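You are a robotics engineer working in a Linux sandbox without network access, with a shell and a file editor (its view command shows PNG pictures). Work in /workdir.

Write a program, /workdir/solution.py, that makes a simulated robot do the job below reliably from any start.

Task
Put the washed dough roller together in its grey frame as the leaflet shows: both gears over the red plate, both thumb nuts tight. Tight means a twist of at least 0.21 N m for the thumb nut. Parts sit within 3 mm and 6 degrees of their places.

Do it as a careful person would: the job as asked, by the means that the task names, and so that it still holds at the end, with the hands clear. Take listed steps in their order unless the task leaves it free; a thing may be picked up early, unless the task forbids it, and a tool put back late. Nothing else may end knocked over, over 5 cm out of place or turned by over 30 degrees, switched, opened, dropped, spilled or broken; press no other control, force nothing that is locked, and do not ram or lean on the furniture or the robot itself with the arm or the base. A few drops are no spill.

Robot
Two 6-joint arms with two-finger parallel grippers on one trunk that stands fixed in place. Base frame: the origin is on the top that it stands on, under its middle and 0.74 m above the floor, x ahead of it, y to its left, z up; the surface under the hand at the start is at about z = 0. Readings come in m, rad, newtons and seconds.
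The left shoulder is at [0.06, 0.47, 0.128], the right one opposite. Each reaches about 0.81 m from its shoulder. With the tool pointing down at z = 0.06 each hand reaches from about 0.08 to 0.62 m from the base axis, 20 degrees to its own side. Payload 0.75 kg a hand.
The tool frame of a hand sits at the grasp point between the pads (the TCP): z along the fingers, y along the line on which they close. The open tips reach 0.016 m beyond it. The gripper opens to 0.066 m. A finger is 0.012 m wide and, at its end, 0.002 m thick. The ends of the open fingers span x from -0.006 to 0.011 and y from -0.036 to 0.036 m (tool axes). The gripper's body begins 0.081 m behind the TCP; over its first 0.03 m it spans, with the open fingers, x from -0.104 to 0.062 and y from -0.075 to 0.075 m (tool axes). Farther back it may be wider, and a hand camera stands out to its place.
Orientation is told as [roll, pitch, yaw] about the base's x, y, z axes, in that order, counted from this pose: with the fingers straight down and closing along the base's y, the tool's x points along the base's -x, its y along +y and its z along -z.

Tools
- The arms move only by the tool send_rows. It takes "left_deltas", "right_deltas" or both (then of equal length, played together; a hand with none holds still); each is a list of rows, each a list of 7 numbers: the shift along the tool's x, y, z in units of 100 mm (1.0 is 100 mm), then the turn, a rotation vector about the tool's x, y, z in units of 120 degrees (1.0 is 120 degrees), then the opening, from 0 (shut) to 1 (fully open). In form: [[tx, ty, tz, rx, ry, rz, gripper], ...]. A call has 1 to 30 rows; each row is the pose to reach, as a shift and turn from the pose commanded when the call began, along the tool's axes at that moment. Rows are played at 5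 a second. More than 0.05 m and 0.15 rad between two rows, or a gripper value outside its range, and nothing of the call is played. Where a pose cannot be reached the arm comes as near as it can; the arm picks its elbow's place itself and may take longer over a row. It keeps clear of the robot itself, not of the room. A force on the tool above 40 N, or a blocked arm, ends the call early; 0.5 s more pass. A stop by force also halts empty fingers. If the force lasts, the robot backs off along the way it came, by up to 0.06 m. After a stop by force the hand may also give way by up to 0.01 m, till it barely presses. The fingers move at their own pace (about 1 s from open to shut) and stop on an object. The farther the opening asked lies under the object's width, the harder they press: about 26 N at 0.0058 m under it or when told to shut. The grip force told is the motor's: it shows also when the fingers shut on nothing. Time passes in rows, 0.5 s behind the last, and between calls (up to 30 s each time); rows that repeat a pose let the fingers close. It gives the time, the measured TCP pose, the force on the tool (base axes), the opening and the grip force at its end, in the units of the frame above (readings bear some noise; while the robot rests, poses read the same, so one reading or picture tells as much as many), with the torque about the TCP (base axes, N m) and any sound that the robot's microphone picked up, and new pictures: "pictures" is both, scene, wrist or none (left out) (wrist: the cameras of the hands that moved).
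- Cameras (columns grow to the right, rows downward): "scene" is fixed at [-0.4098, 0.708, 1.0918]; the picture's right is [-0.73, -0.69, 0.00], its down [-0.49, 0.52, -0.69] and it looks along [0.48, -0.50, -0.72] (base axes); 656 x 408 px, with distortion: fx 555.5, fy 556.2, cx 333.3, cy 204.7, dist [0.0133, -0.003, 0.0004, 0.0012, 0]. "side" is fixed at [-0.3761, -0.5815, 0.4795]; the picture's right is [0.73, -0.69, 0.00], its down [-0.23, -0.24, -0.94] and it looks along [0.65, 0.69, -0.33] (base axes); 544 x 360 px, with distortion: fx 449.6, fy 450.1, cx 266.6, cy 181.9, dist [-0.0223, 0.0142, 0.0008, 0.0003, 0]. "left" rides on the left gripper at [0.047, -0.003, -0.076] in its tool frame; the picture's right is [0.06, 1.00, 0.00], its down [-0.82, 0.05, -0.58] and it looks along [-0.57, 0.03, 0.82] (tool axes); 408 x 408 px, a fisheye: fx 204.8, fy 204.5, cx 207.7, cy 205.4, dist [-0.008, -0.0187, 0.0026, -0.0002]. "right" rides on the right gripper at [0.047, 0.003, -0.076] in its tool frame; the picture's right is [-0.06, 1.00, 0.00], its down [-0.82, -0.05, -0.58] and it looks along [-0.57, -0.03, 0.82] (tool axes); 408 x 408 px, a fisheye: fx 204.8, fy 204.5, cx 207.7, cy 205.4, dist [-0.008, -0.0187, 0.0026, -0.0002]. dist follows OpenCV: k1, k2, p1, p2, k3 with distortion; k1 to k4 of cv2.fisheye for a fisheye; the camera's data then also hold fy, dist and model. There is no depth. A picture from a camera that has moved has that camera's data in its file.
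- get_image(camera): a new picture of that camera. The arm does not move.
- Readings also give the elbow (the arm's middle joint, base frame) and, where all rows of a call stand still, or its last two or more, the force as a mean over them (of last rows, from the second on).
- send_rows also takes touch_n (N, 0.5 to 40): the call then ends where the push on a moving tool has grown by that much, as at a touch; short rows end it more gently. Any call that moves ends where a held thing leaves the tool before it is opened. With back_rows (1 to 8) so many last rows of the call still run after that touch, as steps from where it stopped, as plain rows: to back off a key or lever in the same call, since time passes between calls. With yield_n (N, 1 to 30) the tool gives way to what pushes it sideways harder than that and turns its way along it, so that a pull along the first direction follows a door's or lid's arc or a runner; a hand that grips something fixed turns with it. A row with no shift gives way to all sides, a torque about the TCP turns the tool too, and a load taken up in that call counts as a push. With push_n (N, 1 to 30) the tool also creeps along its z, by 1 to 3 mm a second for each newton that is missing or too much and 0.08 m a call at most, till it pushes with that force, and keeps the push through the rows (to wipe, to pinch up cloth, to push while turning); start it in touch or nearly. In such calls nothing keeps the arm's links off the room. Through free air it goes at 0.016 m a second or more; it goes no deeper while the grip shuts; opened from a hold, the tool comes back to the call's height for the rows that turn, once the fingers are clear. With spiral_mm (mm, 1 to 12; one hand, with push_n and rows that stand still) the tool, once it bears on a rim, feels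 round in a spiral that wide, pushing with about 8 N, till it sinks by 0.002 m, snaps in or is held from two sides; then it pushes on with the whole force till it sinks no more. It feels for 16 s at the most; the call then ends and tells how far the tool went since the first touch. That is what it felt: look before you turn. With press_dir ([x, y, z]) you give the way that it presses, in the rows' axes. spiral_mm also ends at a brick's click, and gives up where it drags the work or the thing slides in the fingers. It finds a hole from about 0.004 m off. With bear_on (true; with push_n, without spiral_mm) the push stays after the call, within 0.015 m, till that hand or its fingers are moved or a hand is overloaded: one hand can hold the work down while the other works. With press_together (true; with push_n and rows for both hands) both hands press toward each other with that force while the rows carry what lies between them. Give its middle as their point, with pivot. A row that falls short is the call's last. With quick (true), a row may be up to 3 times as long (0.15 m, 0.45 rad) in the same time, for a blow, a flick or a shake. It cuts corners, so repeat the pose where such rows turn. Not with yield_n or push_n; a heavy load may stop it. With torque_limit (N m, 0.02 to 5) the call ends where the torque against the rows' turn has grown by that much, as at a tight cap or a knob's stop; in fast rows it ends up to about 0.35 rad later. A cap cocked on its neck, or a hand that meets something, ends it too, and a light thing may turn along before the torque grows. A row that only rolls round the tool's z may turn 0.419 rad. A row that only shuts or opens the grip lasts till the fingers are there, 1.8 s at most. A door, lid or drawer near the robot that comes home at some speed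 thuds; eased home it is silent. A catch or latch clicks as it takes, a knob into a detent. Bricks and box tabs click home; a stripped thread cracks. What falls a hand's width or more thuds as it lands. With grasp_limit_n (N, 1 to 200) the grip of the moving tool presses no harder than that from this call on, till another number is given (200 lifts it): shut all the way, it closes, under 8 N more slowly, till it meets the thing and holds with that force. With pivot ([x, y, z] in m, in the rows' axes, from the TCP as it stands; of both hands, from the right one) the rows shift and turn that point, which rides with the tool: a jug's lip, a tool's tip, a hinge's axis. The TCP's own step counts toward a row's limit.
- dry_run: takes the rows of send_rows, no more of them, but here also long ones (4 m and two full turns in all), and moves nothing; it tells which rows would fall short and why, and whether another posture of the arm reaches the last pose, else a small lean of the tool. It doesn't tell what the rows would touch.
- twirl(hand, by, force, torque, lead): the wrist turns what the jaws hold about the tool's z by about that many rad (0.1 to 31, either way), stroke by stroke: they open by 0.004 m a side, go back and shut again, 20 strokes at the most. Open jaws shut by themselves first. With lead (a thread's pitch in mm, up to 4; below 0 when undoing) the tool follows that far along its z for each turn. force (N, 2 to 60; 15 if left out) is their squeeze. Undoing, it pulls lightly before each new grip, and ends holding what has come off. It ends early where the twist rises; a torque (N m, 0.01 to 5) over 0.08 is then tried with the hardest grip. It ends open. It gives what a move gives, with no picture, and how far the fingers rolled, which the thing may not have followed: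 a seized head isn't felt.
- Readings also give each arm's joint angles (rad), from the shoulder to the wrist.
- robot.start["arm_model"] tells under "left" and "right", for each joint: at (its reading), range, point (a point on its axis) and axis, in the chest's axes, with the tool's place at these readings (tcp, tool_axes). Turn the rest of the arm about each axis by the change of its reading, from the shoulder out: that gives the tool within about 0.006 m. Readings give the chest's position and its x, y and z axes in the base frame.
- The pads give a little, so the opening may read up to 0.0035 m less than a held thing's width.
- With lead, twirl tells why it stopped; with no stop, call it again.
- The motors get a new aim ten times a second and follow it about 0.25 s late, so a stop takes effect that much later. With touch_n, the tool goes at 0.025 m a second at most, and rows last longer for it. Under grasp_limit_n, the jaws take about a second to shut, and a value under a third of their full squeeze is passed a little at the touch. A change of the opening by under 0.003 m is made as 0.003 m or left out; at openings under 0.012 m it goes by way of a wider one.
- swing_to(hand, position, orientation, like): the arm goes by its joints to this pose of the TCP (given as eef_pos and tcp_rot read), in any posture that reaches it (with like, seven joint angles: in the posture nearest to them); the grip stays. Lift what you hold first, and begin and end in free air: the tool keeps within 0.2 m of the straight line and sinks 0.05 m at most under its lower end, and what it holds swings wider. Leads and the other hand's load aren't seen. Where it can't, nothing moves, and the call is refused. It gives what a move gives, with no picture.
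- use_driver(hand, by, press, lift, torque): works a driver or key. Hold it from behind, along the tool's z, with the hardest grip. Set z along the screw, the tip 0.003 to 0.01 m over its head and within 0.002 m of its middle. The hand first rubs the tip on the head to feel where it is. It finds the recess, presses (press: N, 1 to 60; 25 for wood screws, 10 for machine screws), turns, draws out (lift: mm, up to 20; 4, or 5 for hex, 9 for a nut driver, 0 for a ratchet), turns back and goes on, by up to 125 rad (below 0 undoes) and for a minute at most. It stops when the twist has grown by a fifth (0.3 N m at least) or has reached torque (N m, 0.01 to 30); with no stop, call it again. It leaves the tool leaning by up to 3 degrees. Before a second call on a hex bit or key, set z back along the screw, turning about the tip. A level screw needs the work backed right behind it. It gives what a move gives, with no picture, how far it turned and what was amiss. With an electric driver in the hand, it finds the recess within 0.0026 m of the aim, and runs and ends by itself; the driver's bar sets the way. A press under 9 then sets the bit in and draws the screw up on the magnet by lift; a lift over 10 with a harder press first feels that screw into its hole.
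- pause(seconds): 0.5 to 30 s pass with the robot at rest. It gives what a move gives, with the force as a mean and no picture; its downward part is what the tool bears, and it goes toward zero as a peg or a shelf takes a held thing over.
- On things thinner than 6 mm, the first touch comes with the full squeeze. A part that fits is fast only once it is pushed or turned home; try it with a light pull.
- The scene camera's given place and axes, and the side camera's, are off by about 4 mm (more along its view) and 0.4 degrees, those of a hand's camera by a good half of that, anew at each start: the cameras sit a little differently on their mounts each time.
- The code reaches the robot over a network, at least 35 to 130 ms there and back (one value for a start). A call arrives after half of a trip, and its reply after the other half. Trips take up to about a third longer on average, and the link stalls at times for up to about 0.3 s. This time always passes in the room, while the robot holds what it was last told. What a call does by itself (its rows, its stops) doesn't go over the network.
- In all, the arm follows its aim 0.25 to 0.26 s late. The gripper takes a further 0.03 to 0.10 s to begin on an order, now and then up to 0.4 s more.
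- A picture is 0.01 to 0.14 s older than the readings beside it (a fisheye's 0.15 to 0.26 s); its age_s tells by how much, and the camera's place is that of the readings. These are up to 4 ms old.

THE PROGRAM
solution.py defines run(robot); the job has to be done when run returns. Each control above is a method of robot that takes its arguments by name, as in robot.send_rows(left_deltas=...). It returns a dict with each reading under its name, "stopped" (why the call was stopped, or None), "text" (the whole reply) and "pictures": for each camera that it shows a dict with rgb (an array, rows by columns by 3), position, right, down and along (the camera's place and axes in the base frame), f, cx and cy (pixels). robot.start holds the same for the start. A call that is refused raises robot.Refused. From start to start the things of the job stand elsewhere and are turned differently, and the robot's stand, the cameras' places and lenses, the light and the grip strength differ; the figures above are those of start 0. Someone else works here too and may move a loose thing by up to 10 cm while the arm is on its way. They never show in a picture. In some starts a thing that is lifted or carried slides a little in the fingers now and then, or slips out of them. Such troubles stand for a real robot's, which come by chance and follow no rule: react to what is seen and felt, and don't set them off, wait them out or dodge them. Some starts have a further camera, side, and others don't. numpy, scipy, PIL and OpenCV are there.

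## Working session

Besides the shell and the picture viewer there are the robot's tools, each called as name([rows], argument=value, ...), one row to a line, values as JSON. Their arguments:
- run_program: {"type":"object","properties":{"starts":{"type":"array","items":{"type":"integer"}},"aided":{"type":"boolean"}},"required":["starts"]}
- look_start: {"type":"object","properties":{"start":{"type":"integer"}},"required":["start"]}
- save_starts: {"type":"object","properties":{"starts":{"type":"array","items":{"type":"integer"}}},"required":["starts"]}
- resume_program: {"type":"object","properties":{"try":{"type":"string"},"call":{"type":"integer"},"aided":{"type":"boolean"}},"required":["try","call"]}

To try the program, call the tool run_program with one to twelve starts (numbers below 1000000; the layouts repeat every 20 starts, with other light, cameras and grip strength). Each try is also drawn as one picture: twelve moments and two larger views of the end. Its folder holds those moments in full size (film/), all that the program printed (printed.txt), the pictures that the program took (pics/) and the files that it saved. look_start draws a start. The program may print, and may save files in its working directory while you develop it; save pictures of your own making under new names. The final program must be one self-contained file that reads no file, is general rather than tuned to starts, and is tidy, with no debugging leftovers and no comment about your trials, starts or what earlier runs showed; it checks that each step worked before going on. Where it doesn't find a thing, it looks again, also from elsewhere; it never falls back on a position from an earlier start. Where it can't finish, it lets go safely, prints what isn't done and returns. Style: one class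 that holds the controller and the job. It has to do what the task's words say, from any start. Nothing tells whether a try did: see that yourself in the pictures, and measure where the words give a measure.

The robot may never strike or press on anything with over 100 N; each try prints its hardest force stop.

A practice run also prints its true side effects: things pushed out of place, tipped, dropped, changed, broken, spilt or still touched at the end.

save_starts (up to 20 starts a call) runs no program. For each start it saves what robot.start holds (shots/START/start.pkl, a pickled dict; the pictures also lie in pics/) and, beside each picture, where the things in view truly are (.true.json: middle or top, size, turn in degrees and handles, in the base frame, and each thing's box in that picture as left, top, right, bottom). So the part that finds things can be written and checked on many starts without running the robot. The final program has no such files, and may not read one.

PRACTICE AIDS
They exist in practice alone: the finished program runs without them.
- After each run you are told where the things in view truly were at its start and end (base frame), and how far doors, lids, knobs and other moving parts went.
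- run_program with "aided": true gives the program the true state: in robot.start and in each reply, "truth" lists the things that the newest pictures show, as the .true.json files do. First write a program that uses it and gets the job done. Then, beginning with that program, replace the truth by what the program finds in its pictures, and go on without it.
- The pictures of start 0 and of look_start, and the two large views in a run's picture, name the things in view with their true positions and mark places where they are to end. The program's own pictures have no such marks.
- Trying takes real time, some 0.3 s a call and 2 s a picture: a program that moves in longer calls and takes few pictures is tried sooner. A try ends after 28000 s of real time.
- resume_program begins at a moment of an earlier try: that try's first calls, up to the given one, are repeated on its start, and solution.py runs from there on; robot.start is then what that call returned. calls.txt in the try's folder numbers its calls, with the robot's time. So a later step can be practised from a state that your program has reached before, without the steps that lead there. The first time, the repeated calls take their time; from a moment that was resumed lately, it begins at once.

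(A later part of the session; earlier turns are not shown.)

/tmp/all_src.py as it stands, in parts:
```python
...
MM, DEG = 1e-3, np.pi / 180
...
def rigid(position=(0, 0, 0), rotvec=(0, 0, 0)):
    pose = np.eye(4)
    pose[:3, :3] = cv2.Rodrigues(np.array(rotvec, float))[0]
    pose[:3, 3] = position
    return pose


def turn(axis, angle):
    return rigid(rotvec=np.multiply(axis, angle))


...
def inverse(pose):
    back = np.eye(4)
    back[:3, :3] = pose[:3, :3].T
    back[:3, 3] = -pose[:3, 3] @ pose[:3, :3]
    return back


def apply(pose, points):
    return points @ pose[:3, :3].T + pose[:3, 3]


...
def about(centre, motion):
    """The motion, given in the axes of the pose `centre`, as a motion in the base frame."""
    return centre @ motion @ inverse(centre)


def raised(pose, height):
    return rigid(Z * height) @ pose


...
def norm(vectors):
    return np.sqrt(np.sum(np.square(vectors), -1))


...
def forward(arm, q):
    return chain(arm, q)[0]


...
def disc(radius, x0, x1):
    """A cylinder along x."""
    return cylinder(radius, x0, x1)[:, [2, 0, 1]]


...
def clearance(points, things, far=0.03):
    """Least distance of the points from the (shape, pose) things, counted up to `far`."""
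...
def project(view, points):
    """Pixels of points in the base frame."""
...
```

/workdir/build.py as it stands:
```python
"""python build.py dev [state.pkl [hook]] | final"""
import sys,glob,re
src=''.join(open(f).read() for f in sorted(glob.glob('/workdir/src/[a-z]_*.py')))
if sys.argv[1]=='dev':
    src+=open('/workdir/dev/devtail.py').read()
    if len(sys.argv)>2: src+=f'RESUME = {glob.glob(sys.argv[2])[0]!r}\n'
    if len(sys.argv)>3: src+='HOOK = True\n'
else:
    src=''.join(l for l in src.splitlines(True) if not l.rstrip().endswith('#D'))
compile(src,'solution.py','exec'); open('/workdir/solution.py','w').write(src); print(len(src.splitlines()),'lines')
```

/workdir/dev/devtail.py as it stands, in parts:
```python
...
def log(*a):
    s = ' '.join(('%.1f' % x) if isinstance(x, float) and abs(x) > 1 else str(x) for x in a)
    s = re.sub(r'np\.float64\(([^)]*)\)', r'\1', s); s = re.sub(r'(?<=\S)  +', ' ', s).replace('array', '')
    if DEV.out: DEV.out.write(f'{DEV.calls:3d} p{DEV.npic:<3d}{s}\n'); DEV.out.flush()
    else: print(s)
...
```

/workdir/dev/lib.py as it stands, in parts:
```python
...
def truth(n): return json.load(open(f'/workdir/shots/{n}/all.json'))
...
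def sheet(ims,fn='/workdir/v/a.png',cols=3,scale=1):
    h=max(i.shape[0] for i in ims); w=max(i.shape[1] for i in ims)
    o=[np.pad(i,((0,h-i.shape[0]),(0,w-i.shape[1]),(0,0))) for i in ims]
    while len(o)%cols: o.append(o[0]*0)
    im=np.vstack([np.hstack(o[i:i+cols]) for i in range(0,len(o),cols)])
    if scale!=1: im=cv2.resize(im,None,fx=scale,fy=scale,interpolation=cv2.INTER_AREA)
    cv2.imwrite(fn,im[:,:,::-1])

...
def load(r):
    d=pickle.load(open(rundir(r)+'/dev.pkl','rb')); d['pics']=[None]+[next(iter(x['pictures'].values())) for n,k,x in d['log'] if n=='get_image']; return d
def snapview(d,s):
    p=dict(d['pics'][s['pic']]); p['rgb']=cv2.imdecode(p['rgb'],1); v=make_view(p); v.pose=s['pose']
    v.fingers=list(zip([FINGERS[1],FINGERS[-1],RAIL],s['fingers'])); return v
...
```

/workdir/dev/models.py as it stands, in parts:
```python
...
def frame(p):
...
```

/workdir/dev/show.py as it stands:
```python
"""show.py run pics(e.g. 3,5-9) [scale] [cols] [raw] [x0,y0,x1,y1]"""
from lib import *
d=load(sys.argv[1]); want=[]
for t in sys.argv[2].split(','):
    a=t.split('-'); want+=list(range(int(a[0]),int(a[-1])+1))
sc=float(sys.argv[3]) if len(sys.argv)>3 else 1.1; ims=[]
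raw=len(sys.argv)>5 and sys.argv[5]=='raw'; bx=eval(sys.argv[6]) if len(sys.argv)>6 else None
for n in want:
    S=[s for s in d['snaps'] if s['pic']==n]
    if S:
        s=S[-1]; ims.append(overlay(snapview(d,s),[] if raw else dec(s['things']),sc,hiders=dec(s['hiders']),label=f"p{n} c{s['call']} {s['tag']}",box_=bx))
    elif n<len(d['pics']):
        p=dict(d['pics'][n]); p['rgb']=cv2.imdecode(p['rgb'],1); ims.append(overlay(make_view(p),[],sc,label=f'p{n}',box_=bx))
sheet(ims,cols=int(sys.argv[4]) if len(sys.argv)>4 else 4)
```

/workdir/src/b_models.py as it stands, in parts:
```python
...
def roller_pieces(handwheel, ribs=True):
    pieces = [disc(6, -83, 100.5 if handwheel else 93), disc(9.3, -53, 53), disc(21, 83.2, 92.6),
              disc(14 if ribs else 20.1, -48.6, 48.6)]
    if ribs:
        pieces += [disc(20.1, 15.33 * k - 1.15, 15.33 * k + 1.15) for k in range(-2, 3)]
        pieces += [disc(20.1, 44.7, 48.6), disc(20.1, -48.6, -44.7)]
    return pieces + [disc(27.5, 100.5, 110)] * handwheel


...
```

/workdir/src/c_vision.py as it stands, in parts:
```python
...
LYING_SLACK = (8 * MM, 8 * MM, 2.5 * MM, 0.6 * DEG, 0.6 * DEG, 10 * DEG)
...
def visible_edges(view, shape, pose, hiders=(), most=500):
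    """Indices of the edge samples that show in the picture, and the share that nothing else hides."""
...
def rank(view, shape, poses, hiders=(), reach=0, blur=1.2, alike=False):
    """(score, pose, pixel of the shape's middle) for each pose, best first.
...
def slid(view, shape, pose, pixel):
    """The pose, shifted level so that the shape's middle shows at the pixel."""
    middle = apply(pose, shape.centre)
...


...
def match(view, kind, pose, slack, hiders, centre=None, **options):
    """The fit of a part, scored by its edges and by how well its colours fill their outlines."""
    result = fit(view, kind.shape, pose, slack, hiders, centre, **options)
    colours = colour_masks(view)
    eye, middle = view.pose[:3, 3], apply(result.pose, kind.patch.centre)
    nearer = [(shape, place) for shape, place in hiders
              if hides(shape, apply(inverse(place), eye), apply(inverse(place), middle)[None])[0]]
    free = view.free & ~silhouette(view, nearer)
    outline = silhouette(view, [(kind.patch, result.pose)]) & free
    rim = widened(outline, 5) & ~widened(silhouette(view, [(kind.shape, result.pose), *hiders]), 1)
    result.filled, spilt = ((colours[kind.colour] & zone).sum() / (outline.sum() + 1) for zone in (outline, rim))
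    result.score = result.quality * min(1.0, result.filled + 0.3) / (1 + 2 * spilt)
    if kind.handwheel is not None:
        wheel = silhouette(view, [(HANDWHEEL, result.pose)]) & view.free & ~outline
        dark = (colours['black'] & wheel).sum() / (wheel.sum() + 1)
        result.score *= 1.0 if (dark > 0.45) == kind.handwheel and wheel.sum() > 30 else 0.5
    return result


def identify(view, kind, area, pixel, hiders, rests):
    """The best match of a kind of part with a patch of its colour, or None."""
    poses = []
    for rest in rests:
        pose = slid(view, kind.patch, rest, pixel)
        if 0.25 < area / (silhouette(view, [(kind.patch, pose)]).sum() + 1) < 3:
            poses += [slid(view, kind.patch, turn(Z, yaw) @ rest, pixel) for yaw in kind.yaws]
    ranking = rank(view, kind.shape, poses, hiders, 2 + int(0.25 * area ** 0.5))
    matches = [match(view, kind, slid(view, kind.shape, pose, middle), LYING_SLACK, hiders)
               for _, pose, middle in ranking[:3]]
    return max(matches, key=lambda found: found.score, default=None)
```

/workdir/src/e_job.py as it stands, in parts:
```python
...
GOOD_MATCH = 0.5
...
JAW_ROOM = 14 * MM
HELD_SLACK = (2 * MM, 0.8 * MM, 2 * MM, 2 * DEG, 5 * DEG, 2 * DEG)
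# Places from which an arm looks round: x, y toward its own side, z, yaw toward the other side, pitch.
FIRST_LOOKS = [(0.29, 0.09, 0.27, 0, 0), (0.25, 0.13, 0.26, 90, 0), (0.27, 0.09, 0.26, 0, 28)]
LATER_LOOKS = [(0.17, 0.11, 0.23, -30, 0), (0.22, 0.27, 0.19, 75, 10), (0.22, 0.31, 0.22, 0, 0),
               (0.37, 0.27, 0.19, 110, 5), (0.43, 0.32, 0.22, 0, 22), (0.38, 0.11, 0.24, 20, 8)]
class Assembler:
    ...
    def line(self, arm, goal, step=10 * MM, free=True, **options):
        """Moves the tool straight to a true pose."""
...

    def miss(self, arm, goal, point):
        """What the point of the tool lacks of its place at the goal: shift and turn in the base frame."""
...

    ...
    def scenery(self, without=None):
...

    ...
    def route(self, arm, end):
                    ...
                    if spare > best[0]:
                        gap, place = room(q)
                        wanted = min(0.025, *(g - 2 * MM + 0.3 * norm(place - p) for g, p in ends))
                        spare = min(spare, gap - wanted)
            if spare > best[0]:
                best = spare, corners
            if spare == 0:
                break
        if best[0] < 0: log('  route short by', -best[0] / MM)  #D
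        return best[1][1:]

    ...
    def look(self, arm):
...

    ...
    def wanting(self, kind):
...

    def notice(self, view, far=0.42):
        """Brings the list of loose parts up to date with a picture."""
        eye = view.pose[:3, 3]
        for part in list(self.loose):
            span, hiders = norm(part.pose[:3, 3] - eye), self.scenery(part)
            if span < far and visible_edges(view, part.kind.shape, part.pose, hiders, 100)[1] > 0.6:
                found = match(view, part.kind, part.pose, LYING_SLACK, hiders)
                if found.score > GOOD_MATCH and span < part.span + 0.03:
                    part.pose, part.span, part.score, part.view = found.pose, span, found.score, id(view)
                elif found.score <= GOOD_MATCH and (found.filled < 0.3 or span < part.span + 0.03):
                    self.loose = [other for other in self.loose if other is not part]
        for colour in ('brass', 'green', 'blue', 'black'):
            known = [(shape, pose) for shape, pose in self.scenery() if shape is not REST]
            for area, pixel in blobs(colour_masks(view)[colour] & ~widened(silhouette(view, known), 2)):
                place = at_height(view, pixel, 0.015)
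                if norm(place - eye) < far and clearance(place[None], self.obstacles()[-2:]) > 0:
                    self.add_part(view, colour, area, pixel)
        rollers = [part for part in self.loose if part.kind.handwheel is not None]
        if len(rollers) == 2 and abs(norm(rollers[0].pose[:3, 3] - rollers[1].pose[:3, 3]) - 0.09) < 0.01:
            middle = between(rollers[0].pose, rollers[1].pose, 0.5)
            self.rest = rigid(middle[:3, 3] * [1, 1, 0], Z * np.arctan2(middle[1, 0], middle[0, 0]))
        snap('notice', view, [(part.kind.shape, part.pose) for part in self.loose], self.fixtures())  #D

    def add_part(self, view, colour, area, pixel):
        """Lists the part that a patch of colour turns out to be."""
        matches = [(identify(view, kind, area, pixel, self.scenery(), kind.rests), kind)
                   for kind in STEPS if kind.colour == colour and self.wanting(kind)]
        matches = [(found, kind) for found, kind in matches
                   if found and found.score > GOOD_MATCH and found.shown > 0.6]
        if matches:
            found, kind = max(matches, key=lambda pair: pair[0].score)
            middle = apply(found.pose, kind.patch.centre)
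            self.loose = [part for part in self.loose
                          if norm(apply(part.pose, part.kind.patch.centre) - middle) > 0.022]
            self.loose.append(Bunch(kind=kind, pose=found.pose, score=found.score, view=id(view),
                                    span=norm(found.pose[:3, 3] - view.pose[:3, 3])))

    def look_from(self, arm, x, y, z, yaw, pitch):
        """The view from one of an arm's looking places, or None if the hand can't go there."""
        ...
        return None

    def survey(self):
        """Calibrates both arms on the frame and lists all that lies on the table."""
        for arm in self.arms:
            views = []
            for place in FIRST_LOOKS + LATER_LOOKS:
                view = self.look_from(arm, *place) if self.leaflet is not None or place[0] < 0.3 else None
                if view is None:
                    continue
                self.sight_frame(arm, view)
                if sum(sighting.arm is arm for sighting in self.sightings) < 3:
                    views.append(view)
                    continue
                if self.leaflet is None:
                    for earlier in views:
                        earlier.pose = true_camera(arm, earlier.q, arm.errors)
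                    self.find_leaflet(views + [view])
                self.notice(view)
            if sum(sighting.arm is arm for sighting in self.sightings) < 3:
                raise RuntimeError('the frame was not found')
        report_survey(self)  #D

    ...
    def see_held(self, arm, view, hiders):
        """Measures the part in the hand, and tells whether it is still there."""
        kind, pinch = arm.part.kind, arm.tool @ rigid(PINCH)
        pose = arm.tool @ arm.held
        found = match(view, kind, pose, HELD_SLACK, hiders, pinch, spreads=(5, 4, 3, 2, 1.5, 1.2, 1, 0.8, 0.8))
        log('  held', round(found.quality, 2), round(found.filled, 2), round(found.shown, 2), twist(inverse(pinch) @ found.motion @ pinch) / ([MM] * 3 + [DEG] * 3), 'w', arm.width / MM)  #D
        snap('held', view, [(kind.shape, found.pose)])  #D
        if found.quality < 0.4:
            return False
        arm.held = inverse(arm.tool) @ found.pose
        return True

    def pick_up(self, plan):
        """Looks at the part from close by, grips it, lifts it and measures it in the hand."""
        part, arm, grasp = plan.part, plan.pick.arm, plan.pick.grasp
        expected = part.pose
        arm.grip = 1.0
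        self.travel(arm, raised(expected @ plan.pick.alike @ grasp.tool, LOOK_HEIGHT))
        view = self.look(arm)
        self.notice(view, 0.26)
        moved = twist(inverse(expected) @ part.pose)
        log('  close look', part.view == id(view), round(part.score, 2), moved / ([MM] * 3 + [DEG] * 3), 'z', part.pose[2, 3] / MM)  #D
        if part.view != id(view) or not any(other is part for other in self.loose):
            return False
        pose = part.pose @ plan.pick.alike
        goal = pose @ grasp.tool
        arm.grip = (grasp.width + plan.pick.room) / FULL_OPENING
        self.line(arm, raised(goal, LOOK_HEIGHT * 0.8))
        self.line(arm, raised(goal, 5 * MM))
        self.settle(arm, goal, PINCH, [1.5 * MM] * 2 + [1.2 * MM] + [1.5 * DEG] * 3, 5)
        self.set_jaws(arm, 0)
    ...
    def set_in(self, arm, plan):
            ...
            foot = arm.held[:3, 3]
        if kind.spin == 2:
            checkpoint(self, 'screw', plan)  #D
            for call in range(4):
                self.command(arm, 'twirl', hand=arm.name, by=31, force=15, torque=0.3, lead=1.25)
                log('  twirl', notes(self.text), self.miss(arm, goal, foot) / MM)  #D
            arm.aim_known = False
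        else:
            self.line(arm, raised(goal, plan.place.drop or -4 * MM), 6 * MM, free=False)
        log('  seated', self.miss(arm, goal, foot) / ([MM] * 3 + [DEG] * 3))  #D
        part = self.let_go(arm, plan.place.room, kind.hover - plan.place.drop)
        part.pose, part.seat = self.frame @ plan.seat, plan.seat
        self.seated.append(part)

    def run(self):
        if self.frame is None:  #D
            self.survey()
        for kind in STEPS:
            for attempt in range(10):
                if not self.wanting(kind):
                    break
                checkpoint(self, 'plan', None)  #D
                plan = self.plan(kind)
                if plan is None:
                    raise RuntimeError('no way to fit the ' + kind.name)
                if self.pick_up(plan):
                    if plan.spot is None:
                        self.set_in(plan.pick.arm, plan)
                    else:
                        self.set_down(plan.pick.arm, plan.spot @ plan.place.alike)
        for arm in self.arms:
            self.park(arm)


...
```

```bash
cd /workdir; cat runs/007_start0/log.txt | cut -c1-220
```

```text
  5 p1    sight right (np.float32(0.74), 1.0, ([ 3.2, 2.5, 1.5, -3.7, 35.5, -55.5]))
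  7 p2    sight right (np.float32(0.73), 1.0, ([-2.2, 4.4, -0.8, -6.7, 23.9, -3.6]))
  9 p3    sight right (np.float32(0.77), 0.72, ([ 5.8, 2.3, -0.8, -29.8, 14.1, -10.1]))
  9 p3  leaflet [ 493.1 3.5 2.2 -0.4 -0.3 -1572.9] [(np.float32(0.68), 0.54), (np.float32(0.75), 0.24), (np.float32(0.72), 0.73)]
 11 p4    sight right (np.float32(0.78), 0.8, ([ 0.2, 0.5, 1.5, 0.7, -0.5, -3.3]))
 13 p5    sight right (np.float32(0.71), 1.0, ([-0.4, 1. , -0.5, 0.7, 0.5, -3.1]))
 15 p6    sight right (np.float32(0.7), 0.55, ([ 0.7, 0.8, 1.2, 1.9, 4.1, 0.3]))
 17 p7    sight right (np.float32(0.72), 1.0, ([-0. , -0.3, 1.3, -0. , -2.5, -0.7]))
 19 p8    sight right (0.0, 0.0, ([ 0., 0., 0., 0., 0., 0.]))
 21 p9    sight right (np.float32(0.76), 0.85, ([-0.3, 0.3, 0.3, -0.4, -0.9, 2.2]))
 24 p10   sight left (np.float32(0.73), 1.0, ([ 5.5, -6.1, 0.3, 28.3, -3.1, -116.5]))
 26 p11   sight left (np.float32(0.69), 1.0, ([ -4. , 1. , 1.9, 7. , -11.2, 0.3]))
 28 p12   sight left (np.float32(0.72), 0.81, ([ 0.3, -0.2, 0.8, -4.9, 0.8, -0. ]))
 30 p13   sight left (np.float32(0.74), 0.78, ([ 0.7, -0.5, 0.9, -0. , 2.8, -2.3]))
 32 p14   sight left (np.float32(0.73), 1.0, ([-0.5, -0.8, -0.5, 3.2, -1.7, -2.2]))
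 34 p15   sight left (np.float32(0.76), 0.68, ([ 0.1, -1.4, -0.2, 6.1, -0.8, -0.8]))
 36 p16   sight left (np.float32(0.72), 1.0, ([-1.1, 0.8, 0.5, 5.6, -1.3, -0.3]))
 38 p17   sight left (0.0, 0.0, ([ 0., 0., 0., 0., 0., 0.]))
 40 p18   sight left (np.float32(0.72), 0.81, ([-0.7, 0.3, -0.7, 1.3, -2.4, 2.1]))
 40 p18 frame [ 273.8 18.7 0. -0. -0. -1573. ] rms [ 0.3 0.7 0.5 0.6 0.5 0.6 0.4 0.3 0.4 0.4 0.6 0.6 0.4 0.6 0.5 0.5]
 40 p18 errors right [ 7.9 0.8 0.1 -29.7 -14.6 50.9 -0.8 -0.5 -1.1 0.1 -0.1 0.1 -2.3 1.9 1.2]
 40 p18 errors left [ 5.4 -0.1 1.9 -23.1 -23.5 -8.7 2.1 2.7 5.2 0.2 -0.1 -0.4 -2.1 0.6 -0.3]
 40 p18   loose bridge bar [415.2 -15.8 6.1] 0.74 0.35 [ 3.2 -0.8 0.1]
 40 p18   loose dough chute [ 355.5 -198.7 16. ] 0.81 0.32 [ 5.5 -3.7 -1. ]
 40 p18   loose dough chute [ 400.2 147.9 14.4] 0.75 0.32 [ 4.2 -1.1 -2.6]
 40 p18   loose handwheel roller [ 146.3 268.4 32.2] 0.75 0.23 [ 4.3 -0.6 -3.8]
 40 p18   loose lower bearing block [ 448.3 -136.3 10.9] 0.68 0.34 [ 5.3 -4.3 1.9]
 40 p18   loose lower bearing block [ 155.6 134.2 8.6] 0.8 0.31 [ 4.6 -0.8 -0.4]
 40 p18   loose middle bearing block [ 133.2 -114.4 21.1] 0.72 0.31 [ 6.2 -1.4 0.1]
 40 p18   loose middle bearing block [113. -24.4 19.8] 0.68 0.32 [ 4. -1.4 -1.2]
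 40 p18   loose plain roller [ 233. 299. 32.3] 0.65 0.23 [ 6. -0. -3.7]
 40 p18   loose thumb nut [ 193.5 -162.4 3.6] 0.55 0.33 [ 5.5 -0.4 -4.4]
 40 p18   loose thumb nut [ 606. 286.6 4.3] 0.82 0.37 [ 7. -1.4 -3.7]
 40 p18   loose upper bearing block [ 143. 70.2 17.7] 0.83 0.3 [ 5. -0.8 -1.3]
 40 p18   loose upper bearing block [ 516.9 -275.6 19.7] 0.66 0.32 [ 4.9 -5.6 0.7]
 40 p18 CHECKPOINT plan cpu 14 clock 89
 40 p18 PLAN lower bearing block right from [ 448.3 -136.3] to [ 65. 0.] via None cost 6.9=0.0+6.3+0.6 tilt 20 drop 24.0
 43 p19   close look True 0.72 [ 1.8 2.2 -1.6 0.3 -0. 0.2] z 0.24680572339287088
 46 p19   settle 1 [-0.9 -0.7 -0.3 -0.6 0.2 -0.3]
 48 p19   gripped 22.4 [-0.7 -0.9 0.2 -0.7 0.2 -0.4]
 50 p20   held 0.79 0.96 0.92 [-0.7 0.1 -0. 0.6 -0.2 -0. ] w 22.4
 50 p20   route short by 0.12123726873048205
 51 p20 CHECKPOINT set_in cpu 16 clock 114
 52 p21   held 0.73 0.94 0.92 [-0.1 0.1 0. -0.3 -0.1 -0.1] w 22.4
 52 p21   frame 0.75 0.92 [ 0.5 0.3 -0. -0. -0.1 0.1]
 55 p21   settle 2 [ 0.1 -0.2 -0. -0.1 -0.2 -0.1]
 56 p21   entered [ -0.5 0.1 -85.8 -0. 0. -0.2] entry 98.0
 57 p21   seated [ -0.8 0.7 -25.9 -0.4 0.3 -0.2]
 60 p21 CHECKPOINT plan cpu 16 clock 129
 60 p21 PLAN lower bearing block left from [ 155.6 134.3] to [-65. 0.] via [ 100. 120.] cost 12.9=1.0+0.6+4.0 tilt 0 drop 0.0
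 60 p21   route short by 0.9251835868244115
 63 p22   close look True 0.73 [-0.8 2.1 0.9 0.1 0.3 -0.4] z 0.5227079836339664
 66 p22   settle 1 [-0.2 -0.1 0.3 0.5 0. -0.2]
 68 p22   gripped 29.4 [-0.3 0. 0.2 0.5 0. -0.2]
 70 p23   held 0.68 0.85 0.79 [ 0.4 0.2 -0.1 0.1 0.1 -0.4] w 29.4
 73 p23   set down [-0.4 0.8 -1.3 0.2 0.2 0.3]
 76 p23 CHECKPOINT plan cpu 20 clock 162
 76 p23 PLAN lower bearing block left from [ 100. 120.] to [-65. 0.] via None cost 7.3=0.0+7.1+0.2 tilt 10 drop 24.0
 78 p24   close look True 0.75 [-1.1 0.3 1. -0.1 -0.1 -0.3] z 0.9865112734884196
 82 p24   settle 2 [ 0.2 0.7 0.3 -0.3 -0.2 -0. ]
 84 p24   gripped 22.4 [ 0.7 0.8 0.2 -0.3 -0.5 -0. ]
 86 p25   held 0.73 0.9 0.91 [-0.5 0.3 -0.2 -0.2 -0.6 -0. ] w 22.4
 87 p25 CHECKPOINT set_in cpu 21 clock 181
 88 p26   held 0.72 0.92 0.91 [-0.2 0.1 0. -0.7 -0.4 0.2] w 22.4
 88 p26   frame 0.72 0.83 [-0.8 1. 0.2 0.1 0. 0.2]
 89 p26   settle 0 [-0.4 -0.4 1.4 0.1 0.1 -0.2]
 90 p26   entered [ -0.1 -0.3 -85.8 0.1 0.1 0.3] entry 98.0
 91 p26   seated [ -0.2 0.4 -23.1 0. -0.1 0.1]
 94 p26 CHECKPOINT plan cpu 21 clock 194
 94 p26 PLAN handwheel roller left from [ 143. 281.5] to [ 0. 0.] via None cost 10.1=0.7+8.8+0.6 tilt 20 drop 0.0
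 94 p26   route short by 3.1
 96 p27   close look True 0.58 [ 0.1 -0.8 3.4 0.1 0.3 0. ] z 35.6
100 p27   settle 2 [-0.6 -0.4 0. -0.5 -0.3 -0.1]
102 p27   gripped 39.0 [-0.3 0.1 -0.2 -0.4 -0.4 -0. ]
104 p28   held 0.71 0.45 0.95 [-0.7 0.3 -0.7 -0.1 -0.6 0.1] w 39.0
104 p28   route short by 8.2
105 p28 CHECKPOINT set_in cpu 23 clock 214
106 p29   held 0.71 0.45 0.95 [-0. 0. -0. -0.3 0. 0.1] w 39.0
106 p29   frame 0.76 0.29 [ 0.2 -1.1 0.4 -0.1 -0.1 -0.1]
108 p30   held 0.68 0.38 0.84 [ 0.1 -0. -0.1 0.5 0.1 -0.3] w 39.0
108 p30   frame 0.72 0.43 [ 0.1 -1.4 0.4 0.1 -0.4 -0. ]
111 p30   settle 2 [ 0.2 0.3 1.2 -0. -0.1 -0. ]
112 p30   entered [ 0. 1.7 -0. 0.6 -0. -0. ] entry 6.0
113 p30   seated [ 0. 1.7 0. 0.7 0.1 -0.1]
116 p30 CHECKPOINT plan cpu 23 clock 229
116 p30 PLAN middle bearing block right from [ 133.1 -114.9] to [ 65. 0.] via None cost 4.0=0.0+4.0+0.0 tilt 0 drop 0.0
121 p31   close look True 0.68 [-0.2 1.1 -1.1 -0.2 -0.7 0.1] z -0.4663710958831411
124 p31   settle 1 [ 0.1 0.5 0.2 0.2 0.1 -0.2]
126 p31   gripped 21.8 [ 0.3 1. 0.2 0.3 0.1 -0. ]
128 p32   held 0.75 0.79 0.92 [-0.4 0.1 0.6 0.7 0.4 0.1] w 21.8
130 p32 CHECKPOINT set_in cpu 24 clock 258
131 p33   held 0.75 0.93 0.92 [ 0.1 -0.2 -0.3 0. -0.4 0.4] w 21.8
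131 p33   frame 0.77 0.66 [ 0.3 0.6 0.5 0.1 -0.2 -0.1]
132 p33   settle 0 [-0.5 -0.5 -1.5 0.1 0.2 -0.1]
133 p33   entered [ -0.3 0.8 -68.7 -0.1 -0.2 -0. ] entry 80.0
134 p33   seated [-1.1 0.5 -4.5 -0.1 0.2 0. ]
137 p33 CHECKPOINT plan cpu 24 clock 271
137 p33 PLAN middle bearing block left from [110.9 -26.2] to [-65. 0.] via None cost 4.8=0.0+3.3+1.4 tilt 30 drop 0.0
138 p33   route short by 12.4
141 p34   close look True 0.75 [ 1.1 -1.8 -0.2 -0.3 0. -1. ] z 2.2
144 p34   settle 1 [ 0.3 -0.2 1.1 -0.3 -0.1 0.1]
146 p34   gripped 22.1 [ 0.2 -0.2 1.4 -0.3 -0.1 0.1]
148 p35   held 0.77 0.91 0.9 [-0.2 0.1 0.3 0.6 -3.4 0.2] w 22.1
149 p35 CHECKPOINT set_in cpu 25 clock 297
150 p36   held 0.74 0.93 0.9 [ 1. -0.2 0.9 0.5 5.8 0.4] w 22.1
150 p36   frame 0.73 0.4 [-0.4 0.4 -0.6 0.1 -0. -0. ]
152 p36   settle 1 [ 0.5 0. 1.3 -0.1 -0.2 -0.2]
153 p36   entered [ 1.7 0.7 -69.8 -0.1 0.1 0.1] entry 80.0
154 p36   seated [ 1.8 1. -0.4 0.2 0. -0.1]
157 p36 CHECKPOINT plan cpu 26 clock 311
157 p36 NO PLAN plain roller 0 [] [20]
157 p36 Traceback (most recent call last):
  File "solution.py", line 1431, in run
    job.run()
    ~~~~~~~^^
  File "solution.py", line 1345, in run
    raise RuntimeError('no way to fit the ' + kind.name)
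RuntimeError: no way to fit the plain roller
```

```bash
cd /workdir/dev; python show.py 7 20,21,22,27,28,29,30,32,33,34,35,36 1.15 4
```

```text
(no output)
```

View /workdir/v/a.png

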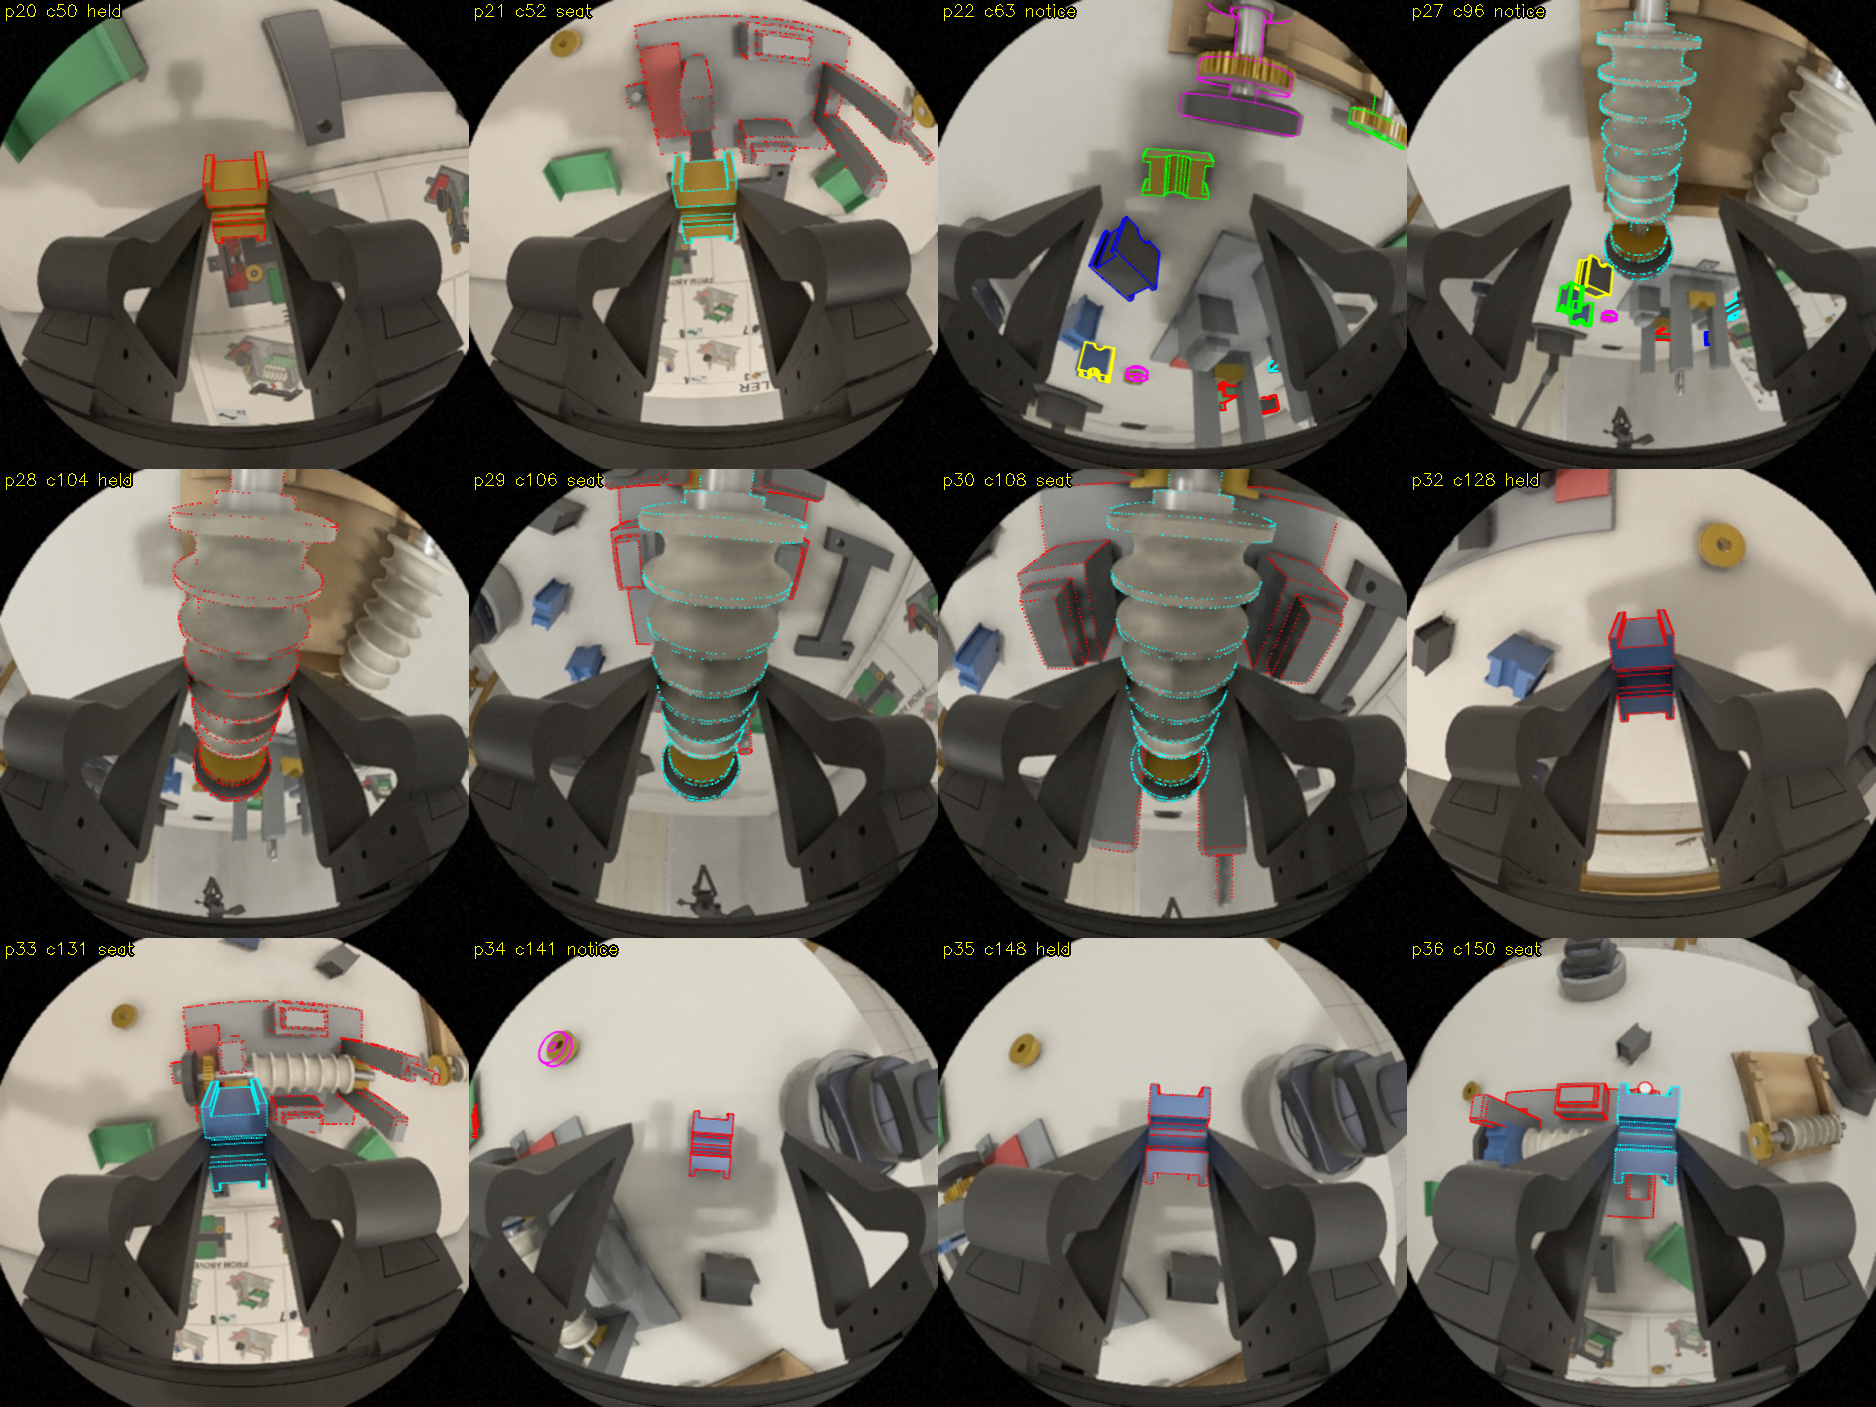

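```bash
cd /workdir/dev; cat > t19.py <<'E'
from lib import *
o=[]
for n in range(20):
    T={t['name']:t for t in truth(n)}
    if all(k in T for k in('roller rest','handwheel roller','plain roller')):
        r=T['roller rest']; row=[]
        for k in('handwheel roller','plain roller'):
            d=turn(Z,T[k]['yaw']*DEG)[:3,:3]; row+=list(((np.array(T[k]['centre'])-r['centre'])@d)[:2]*1e3)+[(T[k]['yaw']-r['yaw'])%360]
        o.append(row)
print(np.array(o).T, np.mean(o,0))
d=load(7); ims=[]
def ortho(v,T,ra,rb,z,s=8):
    A,B=np.meshgrid(np.arange(*ra,1/s),np.arange(*rb,1/s)); X_=np.c_[A.ravel(),B.ravel(),A.ravel()*0+z]*MM
    uv=project(v,apply(T,X_)).astype(np.float32); im=cv2.remap(v.rgb,uv[:,0].reshape(A.shape),uv[:,1].reshape(A.shape),cv2.INTER_CUBIC); im=(255*(np.clip(im,0,255)/255.)**.7).astype(np.uint8)
    for x in range(int(np.ceil(ra[0]/5))*5,ra[1],5):
        u=int((x-ra[0])*s); im[::4,u]=(255,0,0)
        if x%10==0: cv2.putText(im,str(x),(u+2,12),0,.45,(0,0,255),1)
    for y in range(int(np.ceil(rb[0]/5))*5,rb[1],5): im[int((y-rb[0])*s),::6]=(255,0,0)
    return im
for p,ra in((33,(-90,120)),(36,(-90,120))):
    s=[s for s in d['snaps'] if s['pic']==p][-1]; ims.append(ortho(snapview(d,s),s['things'][0][1],ra,(-30,30),47.5))
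for p in(22,27):
    s=[s for s in d['snaps'] if s['pic']==p][-1]; T=[t for n,t in s['things'] if n=='STEPS[1].shape'][0]; ims.append(ortho(snapview(d,s),T,(-90,120),(-30,30),0))
sheet(ims,cols=1)
E
python t19.py
```

```text
[[ 14.82  13.78  14.29  14.96  15.    14.23  14.33  15.12  14.89  14.11  14.82  13.63  14.55  14.88  14.04  13.78  14.77  14.06  15.3 ]
 [-43.89 -44.77 -43.31 -44.15 -44.   -44.26 -44.62 -44.63 -44.79 -44.12 -44.7  -44.17 -44.97 -44.09 -44.95 -44.77 -43.97 -43.49 -44.44]
 [  0.     0.     0.     0.     0.     0.     0.     0.     0.     0.     0.     0.     0.     0.     0.     0.     0.     0.     0.  ]
 [  6.28   5.43   5.58   6.2    6.     6.8    5.36   6.49   6.3    5.84   6.34   5.52   6.06   6.15   4.91   5.21   6.27   6.     5.56]
 [ 45.84  45.22  46.36  45.68  46.    45.89  45.29  45.51  45.27  45.52  45.7   45.73  45.39  45.76  45.8   45.1   46.45  46.23  45.28]
 [  0.   359.     0.     0.     0.     0.     0.     0.     0.     0.     0.     0.     0.     0.     0.     0.     0.     0.     0.  ]] [ 14.49 -44.32   0.     5.91  45.68  18.89]
```

View /workdir/v/a.png

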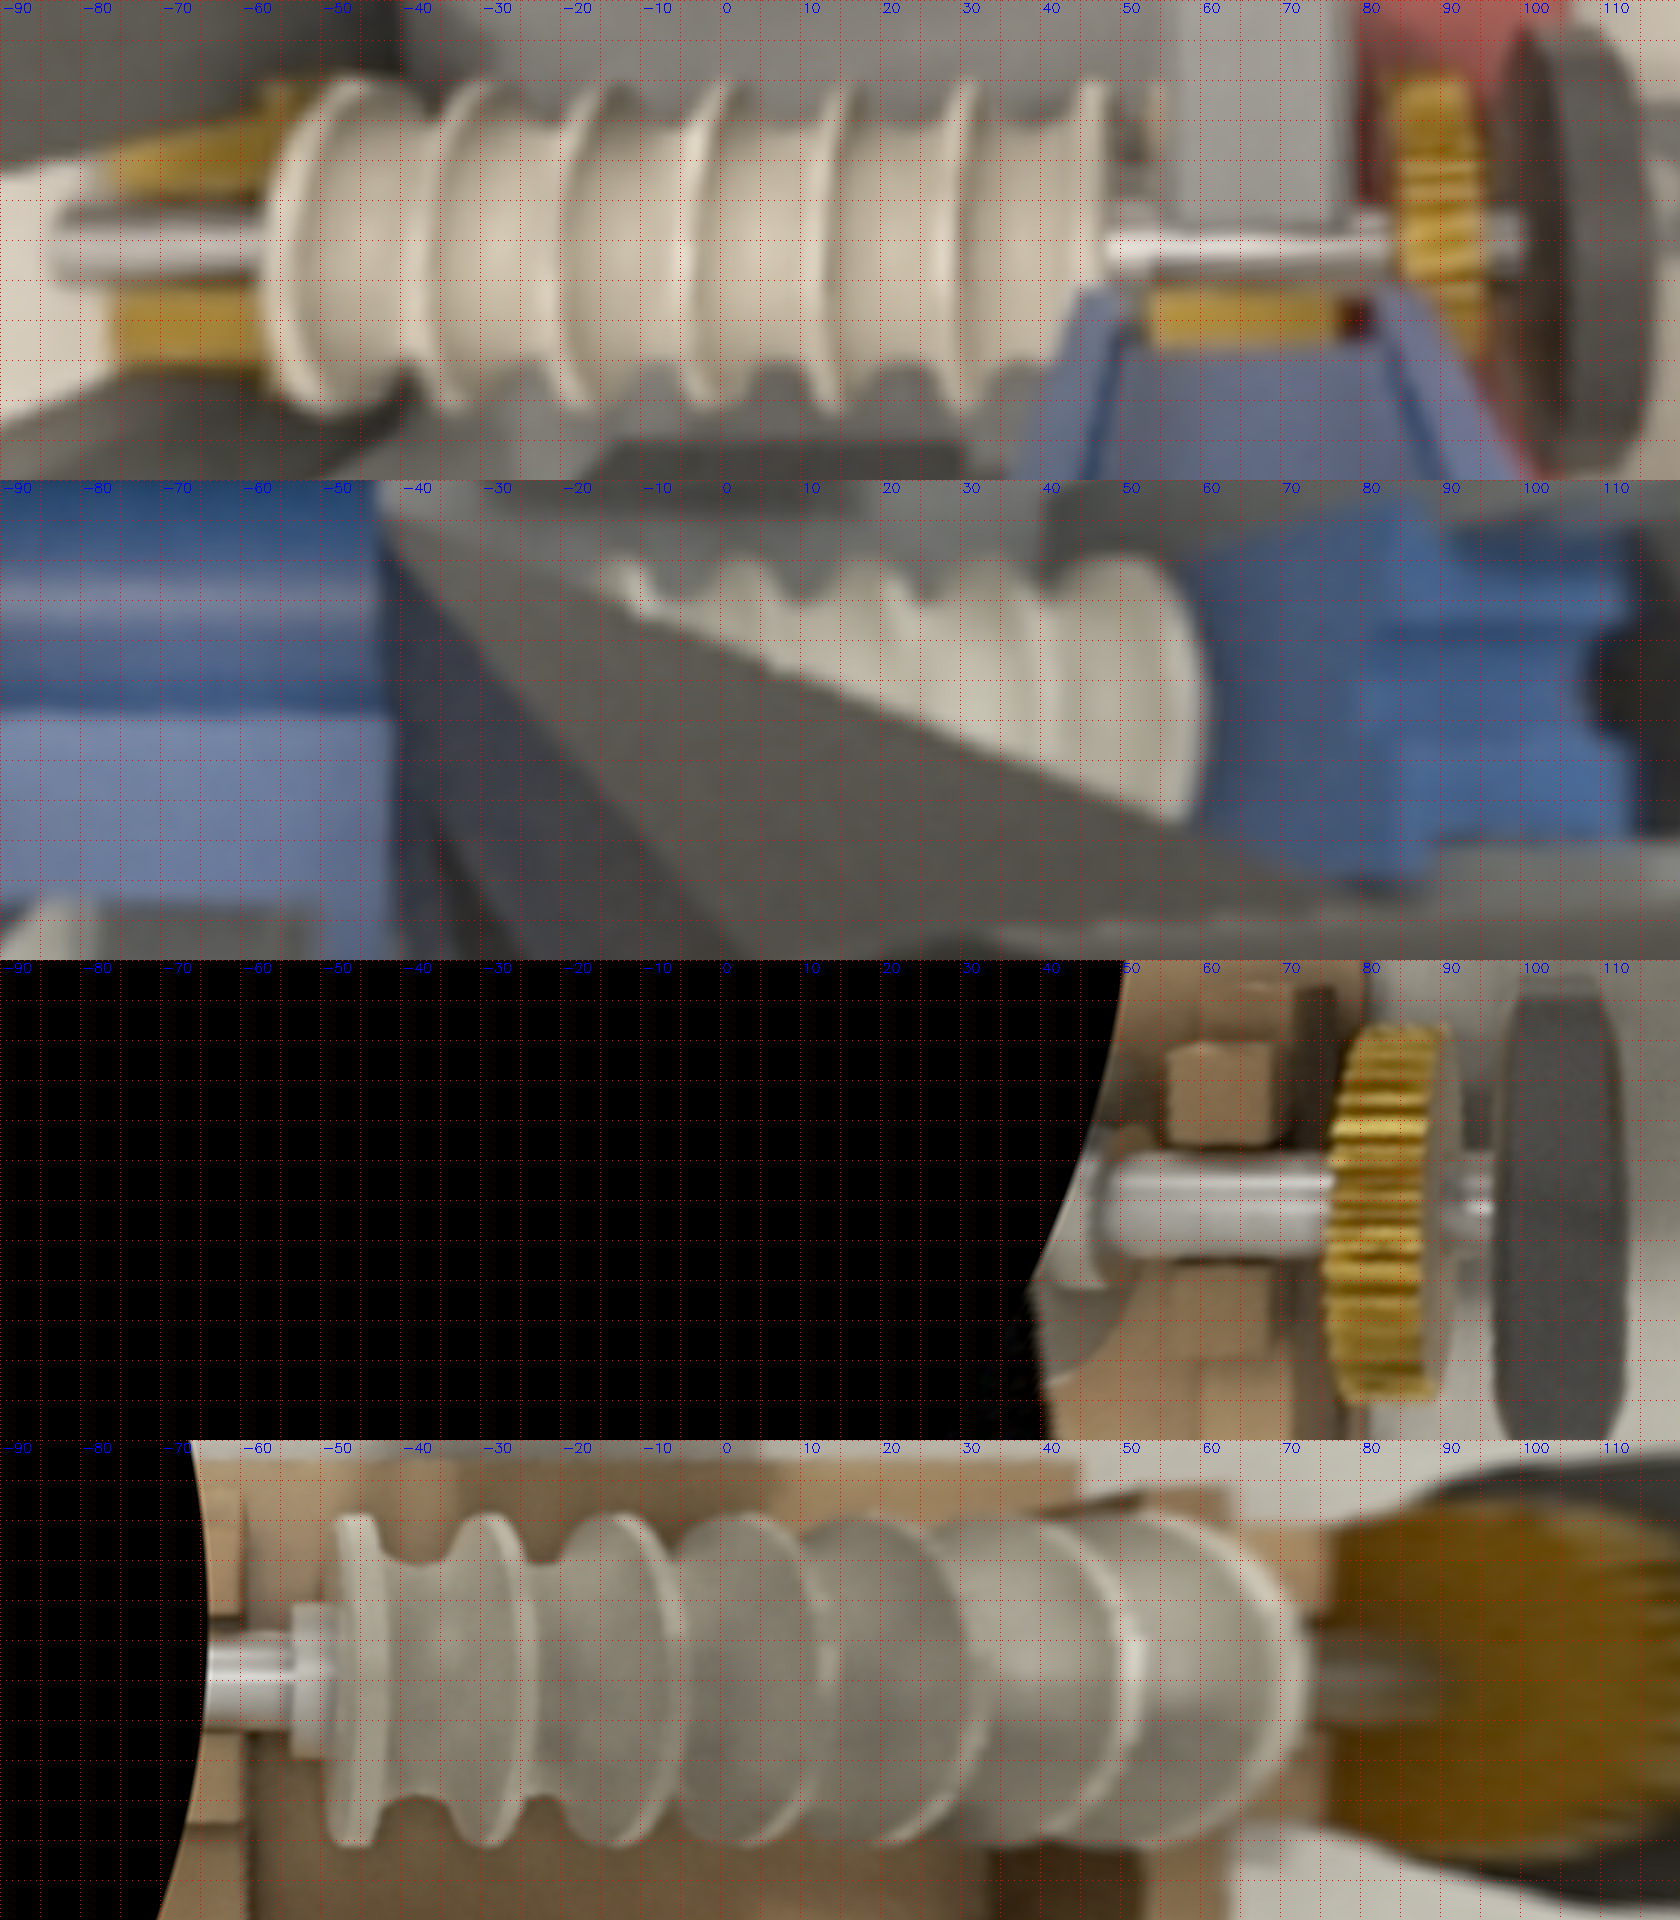

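```bash
cd /workdir; python - <<'E'
s=open('src/b_models.py').read()
s=s.replace("disc(6, -83, 100.5 if handwheel else 93), disc(9.3, -53, 53), disc(21, 83.2, 92.6)","disc(6, -82, 101 if handwheel else 94), disc(9.3, -53, 53), disc(21, 83.5, 93.3)")
s=s.replace("disc(27.5, 100.5, 110)","disc(27.5, 101, 111)").replace("disc(21, 83.2, 92.6)","disc(21, 83.5, 93.3)")
open('src/b_models.py','w').write(s)
s=open('src/c_vision.py').read()
s=s.replace('''    result.score = result.quality * min''','''    result.area = outline.sum()
    result.score = result.quality * min''')
s=s.replace('''def identify(view''','''def refind(view, kind, pose, hiders):
    """The match of a part that should lie within some millimetres of a pose."""
    reach = int(np.clip(1.5 / norm(pose[:3, 3] - view.pose[:3, 3]), 3, 12))
    for _, _, middle in rank(view, kind.shape, [pose], hiders, reach):
        pose = slid(view, kind.shape, pose, middle)
    return match(view, kind, pose, LYING_SLACK, hiders)


def identify(view''')
open('src/c_vision.py','w').write(s)
s=open('src/e_job.py').read()
a=s.index("    def notice(self"); b=s.index("        for colour in ('brass', 'green'")
s=s[:a]+'''    def unlist(self, part):
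        self.loose = [other for other in self.loose if other is not part]

    def notice(self, view, far=0.42, sought=None):
        """Brings the list of loose parts up to date with a picture; the part sought has to show well."""
        eye = view.pose[:3, 3]
        for part in list(self.loose):
            span, hiders = norm(part.pose[:3, 3] - eye), self.scenery(part)
            if part is sought or span < far and visible_edges(view, part.kind.shape, part.pose, hiders)[1] > 0.7:
                found = refind(view, part.kind, part.pose, hiders)
                if found.score > GOOD_MATCH or part is sought and found.quality > 0.65:
                    if span < part.span + 0.03 or part is sought:
                        part.pose, part.span, part.score = found.pose, span, max(found.score, GOOD_MATCH)
                elif part is sought or found.area > 60 and found.filled < 0.3 and found.quality < 0.55:
                    log('  unlist', part.kind.name, part.pose[:2, 3] / MM, round(found.quality, 2), round(found.filled, 2), round(found.score, 2))  #D
                    self.unlist(part)
'''+s[b:]
s=s.replace("score=found.score, view=id(view),","score=found.score,")
s=s.replace('''        view = self.look(arm)
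        self.notice(view, 0.26)
''','''        self.notice(self.look(arm), 0.26, part)
''')
s=s.replace("log('  close look', part.view == id(view), round","log('  close look', round").replace("if part.view != id(view) or not any(other is part for other in self.loose):","if not any(other is part for other in self.loose):")
s=s.replace('''        self.loose = [other for other in self.loose if other is not part]
        shift =''','''        self.unlist(part)
        shift =''')
s=s.replace('''    def survey(self):''','''    def search(self, kind):
        """Looks over the table again, until all parts of a kind that are still wanted have been seen."""
        self.loose = [part for part in self.loose if part.kind is not kind]
        for arm, place in itertools.product(sorted(self.arms, key=lambda arm: arm.parked), LATER_LOOKS + FIRST_LOOKS):
            view = self.look_from(arm, *place)
            if view is not None:
                self.notice(view)
            if sum(part.kind is kind for part in self.loose) >= self.wanting(kind):
                break

    def survey(self):''')
s=s.replace('''                if plan is None:
                    raise RuntimeError('no way to fit the ' + kind.name)
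''','''                if plan is None:
                    self.search(kind)
                    plan = self.plan(kind)
                if plan is None:
                    raise RuntimeError('no way to fit the ' + kind.name)
''')
# route logging
s=s.replace('''        if best[0] < 0: log('  route short by', -best[0] / MM)  #D''','''        if best[0] < -2 * MM: log('  route short by', -best[0] / MM, 'ends', [round(g / MM, 1) for g, p in ends], 'gap', min(clearance(apply(forward(arm, q + arm.errors[:6]), points), things) for a, b in zip(best[1], best[1][1:]) for q in np.linspace(a, b, 25)) / MM)  #D''')
# held fit
a=s.index("        found = match(view, kind, pose, HELD_SLACK"); b=s.index("        log('  held'")
s=s[:a]+'''        found = match(view, kind, pose, HELD_SLACK, hiders, pinch, spreads=(3, 2.5, 2, 1.5, 1.2, 1, 0.8, 0.8))
        slides = [about(pinch, rigid([x * MM, 0, z * MM], Y * tilt * DEG)) @ pose
                  for x in range(-6, 7, 3) for z in range(-3, 13, 3) for tilt in range(-20, 21, 5)]
        for _, guess, _ in rank(view, kind.shape, slides, hiders, blur=2.5, alike=True)[:3]:
            other = match(view, kind, guess, HELD_SLACK, hiders, pinch, spreads=(4, 3, 2, 1.5, 1.2, 1, 0.8, 0.8))
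            if other.quality > found.quality + 0.04:
                found = other
        found.motion = found.pose @ inverse(pose)  #D
'''+s[b:]
s=s.replace("HELD_SLACK = (2 * MM, 0.8 * MM, 2 * MM, 2 * DEG, 5 * DEG, 2 * DEG)","HELD_SLACK = (1.5 * MM, 0.8 * MM, 1.5 * MM, 1.2 * DEG, 1.5 * DEG, 1.2 * DEG)")
s=s.replace('''            self.line(arm, raised(goal, plan.place.drop or -4 * MM), 6 * MM, free=False)
''','''            outward = self.frame[:3, 0] * (np.sign(plan.seat[0, 3]) or 1.0)
            lean = 1.5 * MM * (abs(plan.seat[0, 3]) > 0)
            if kind.entry > 0.03:
                self.line(arm, rigid(outward * lean) @ raised(goal, max(plan.place.drop, 9 * MM)), 8 * MM, free=False)
            for shift in (lean, 3.5 * MM, -3.5 * MM, 5 * MM, -5 * MM, 5 * MM):
                if plan.place.drop:
                    break
                self.line(arm, rigid(outward * shift) @ raised(goal, -4 * MM), 4 * MM, free=False)
                log('  pressed', shift / MM, self.miss(arm, goal, foot) / ([MM] * 3 + [DEG] * 3))  #D
                if -self.miss(arm, goal, foot)[2] < 1.6 * MM:
                    break
''')
open('src/e_job.py','w').write(s)
s=open('dev/devtail.py').read()
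s=s.replace(r"r'np\.float64\(([^)]*)\)'",r"r'np\.float\d\d\(([^)]*)\)'")
open('dev/devtail.py','w').write(s)
E
python build.py dev
```

```text
1480 lines
```

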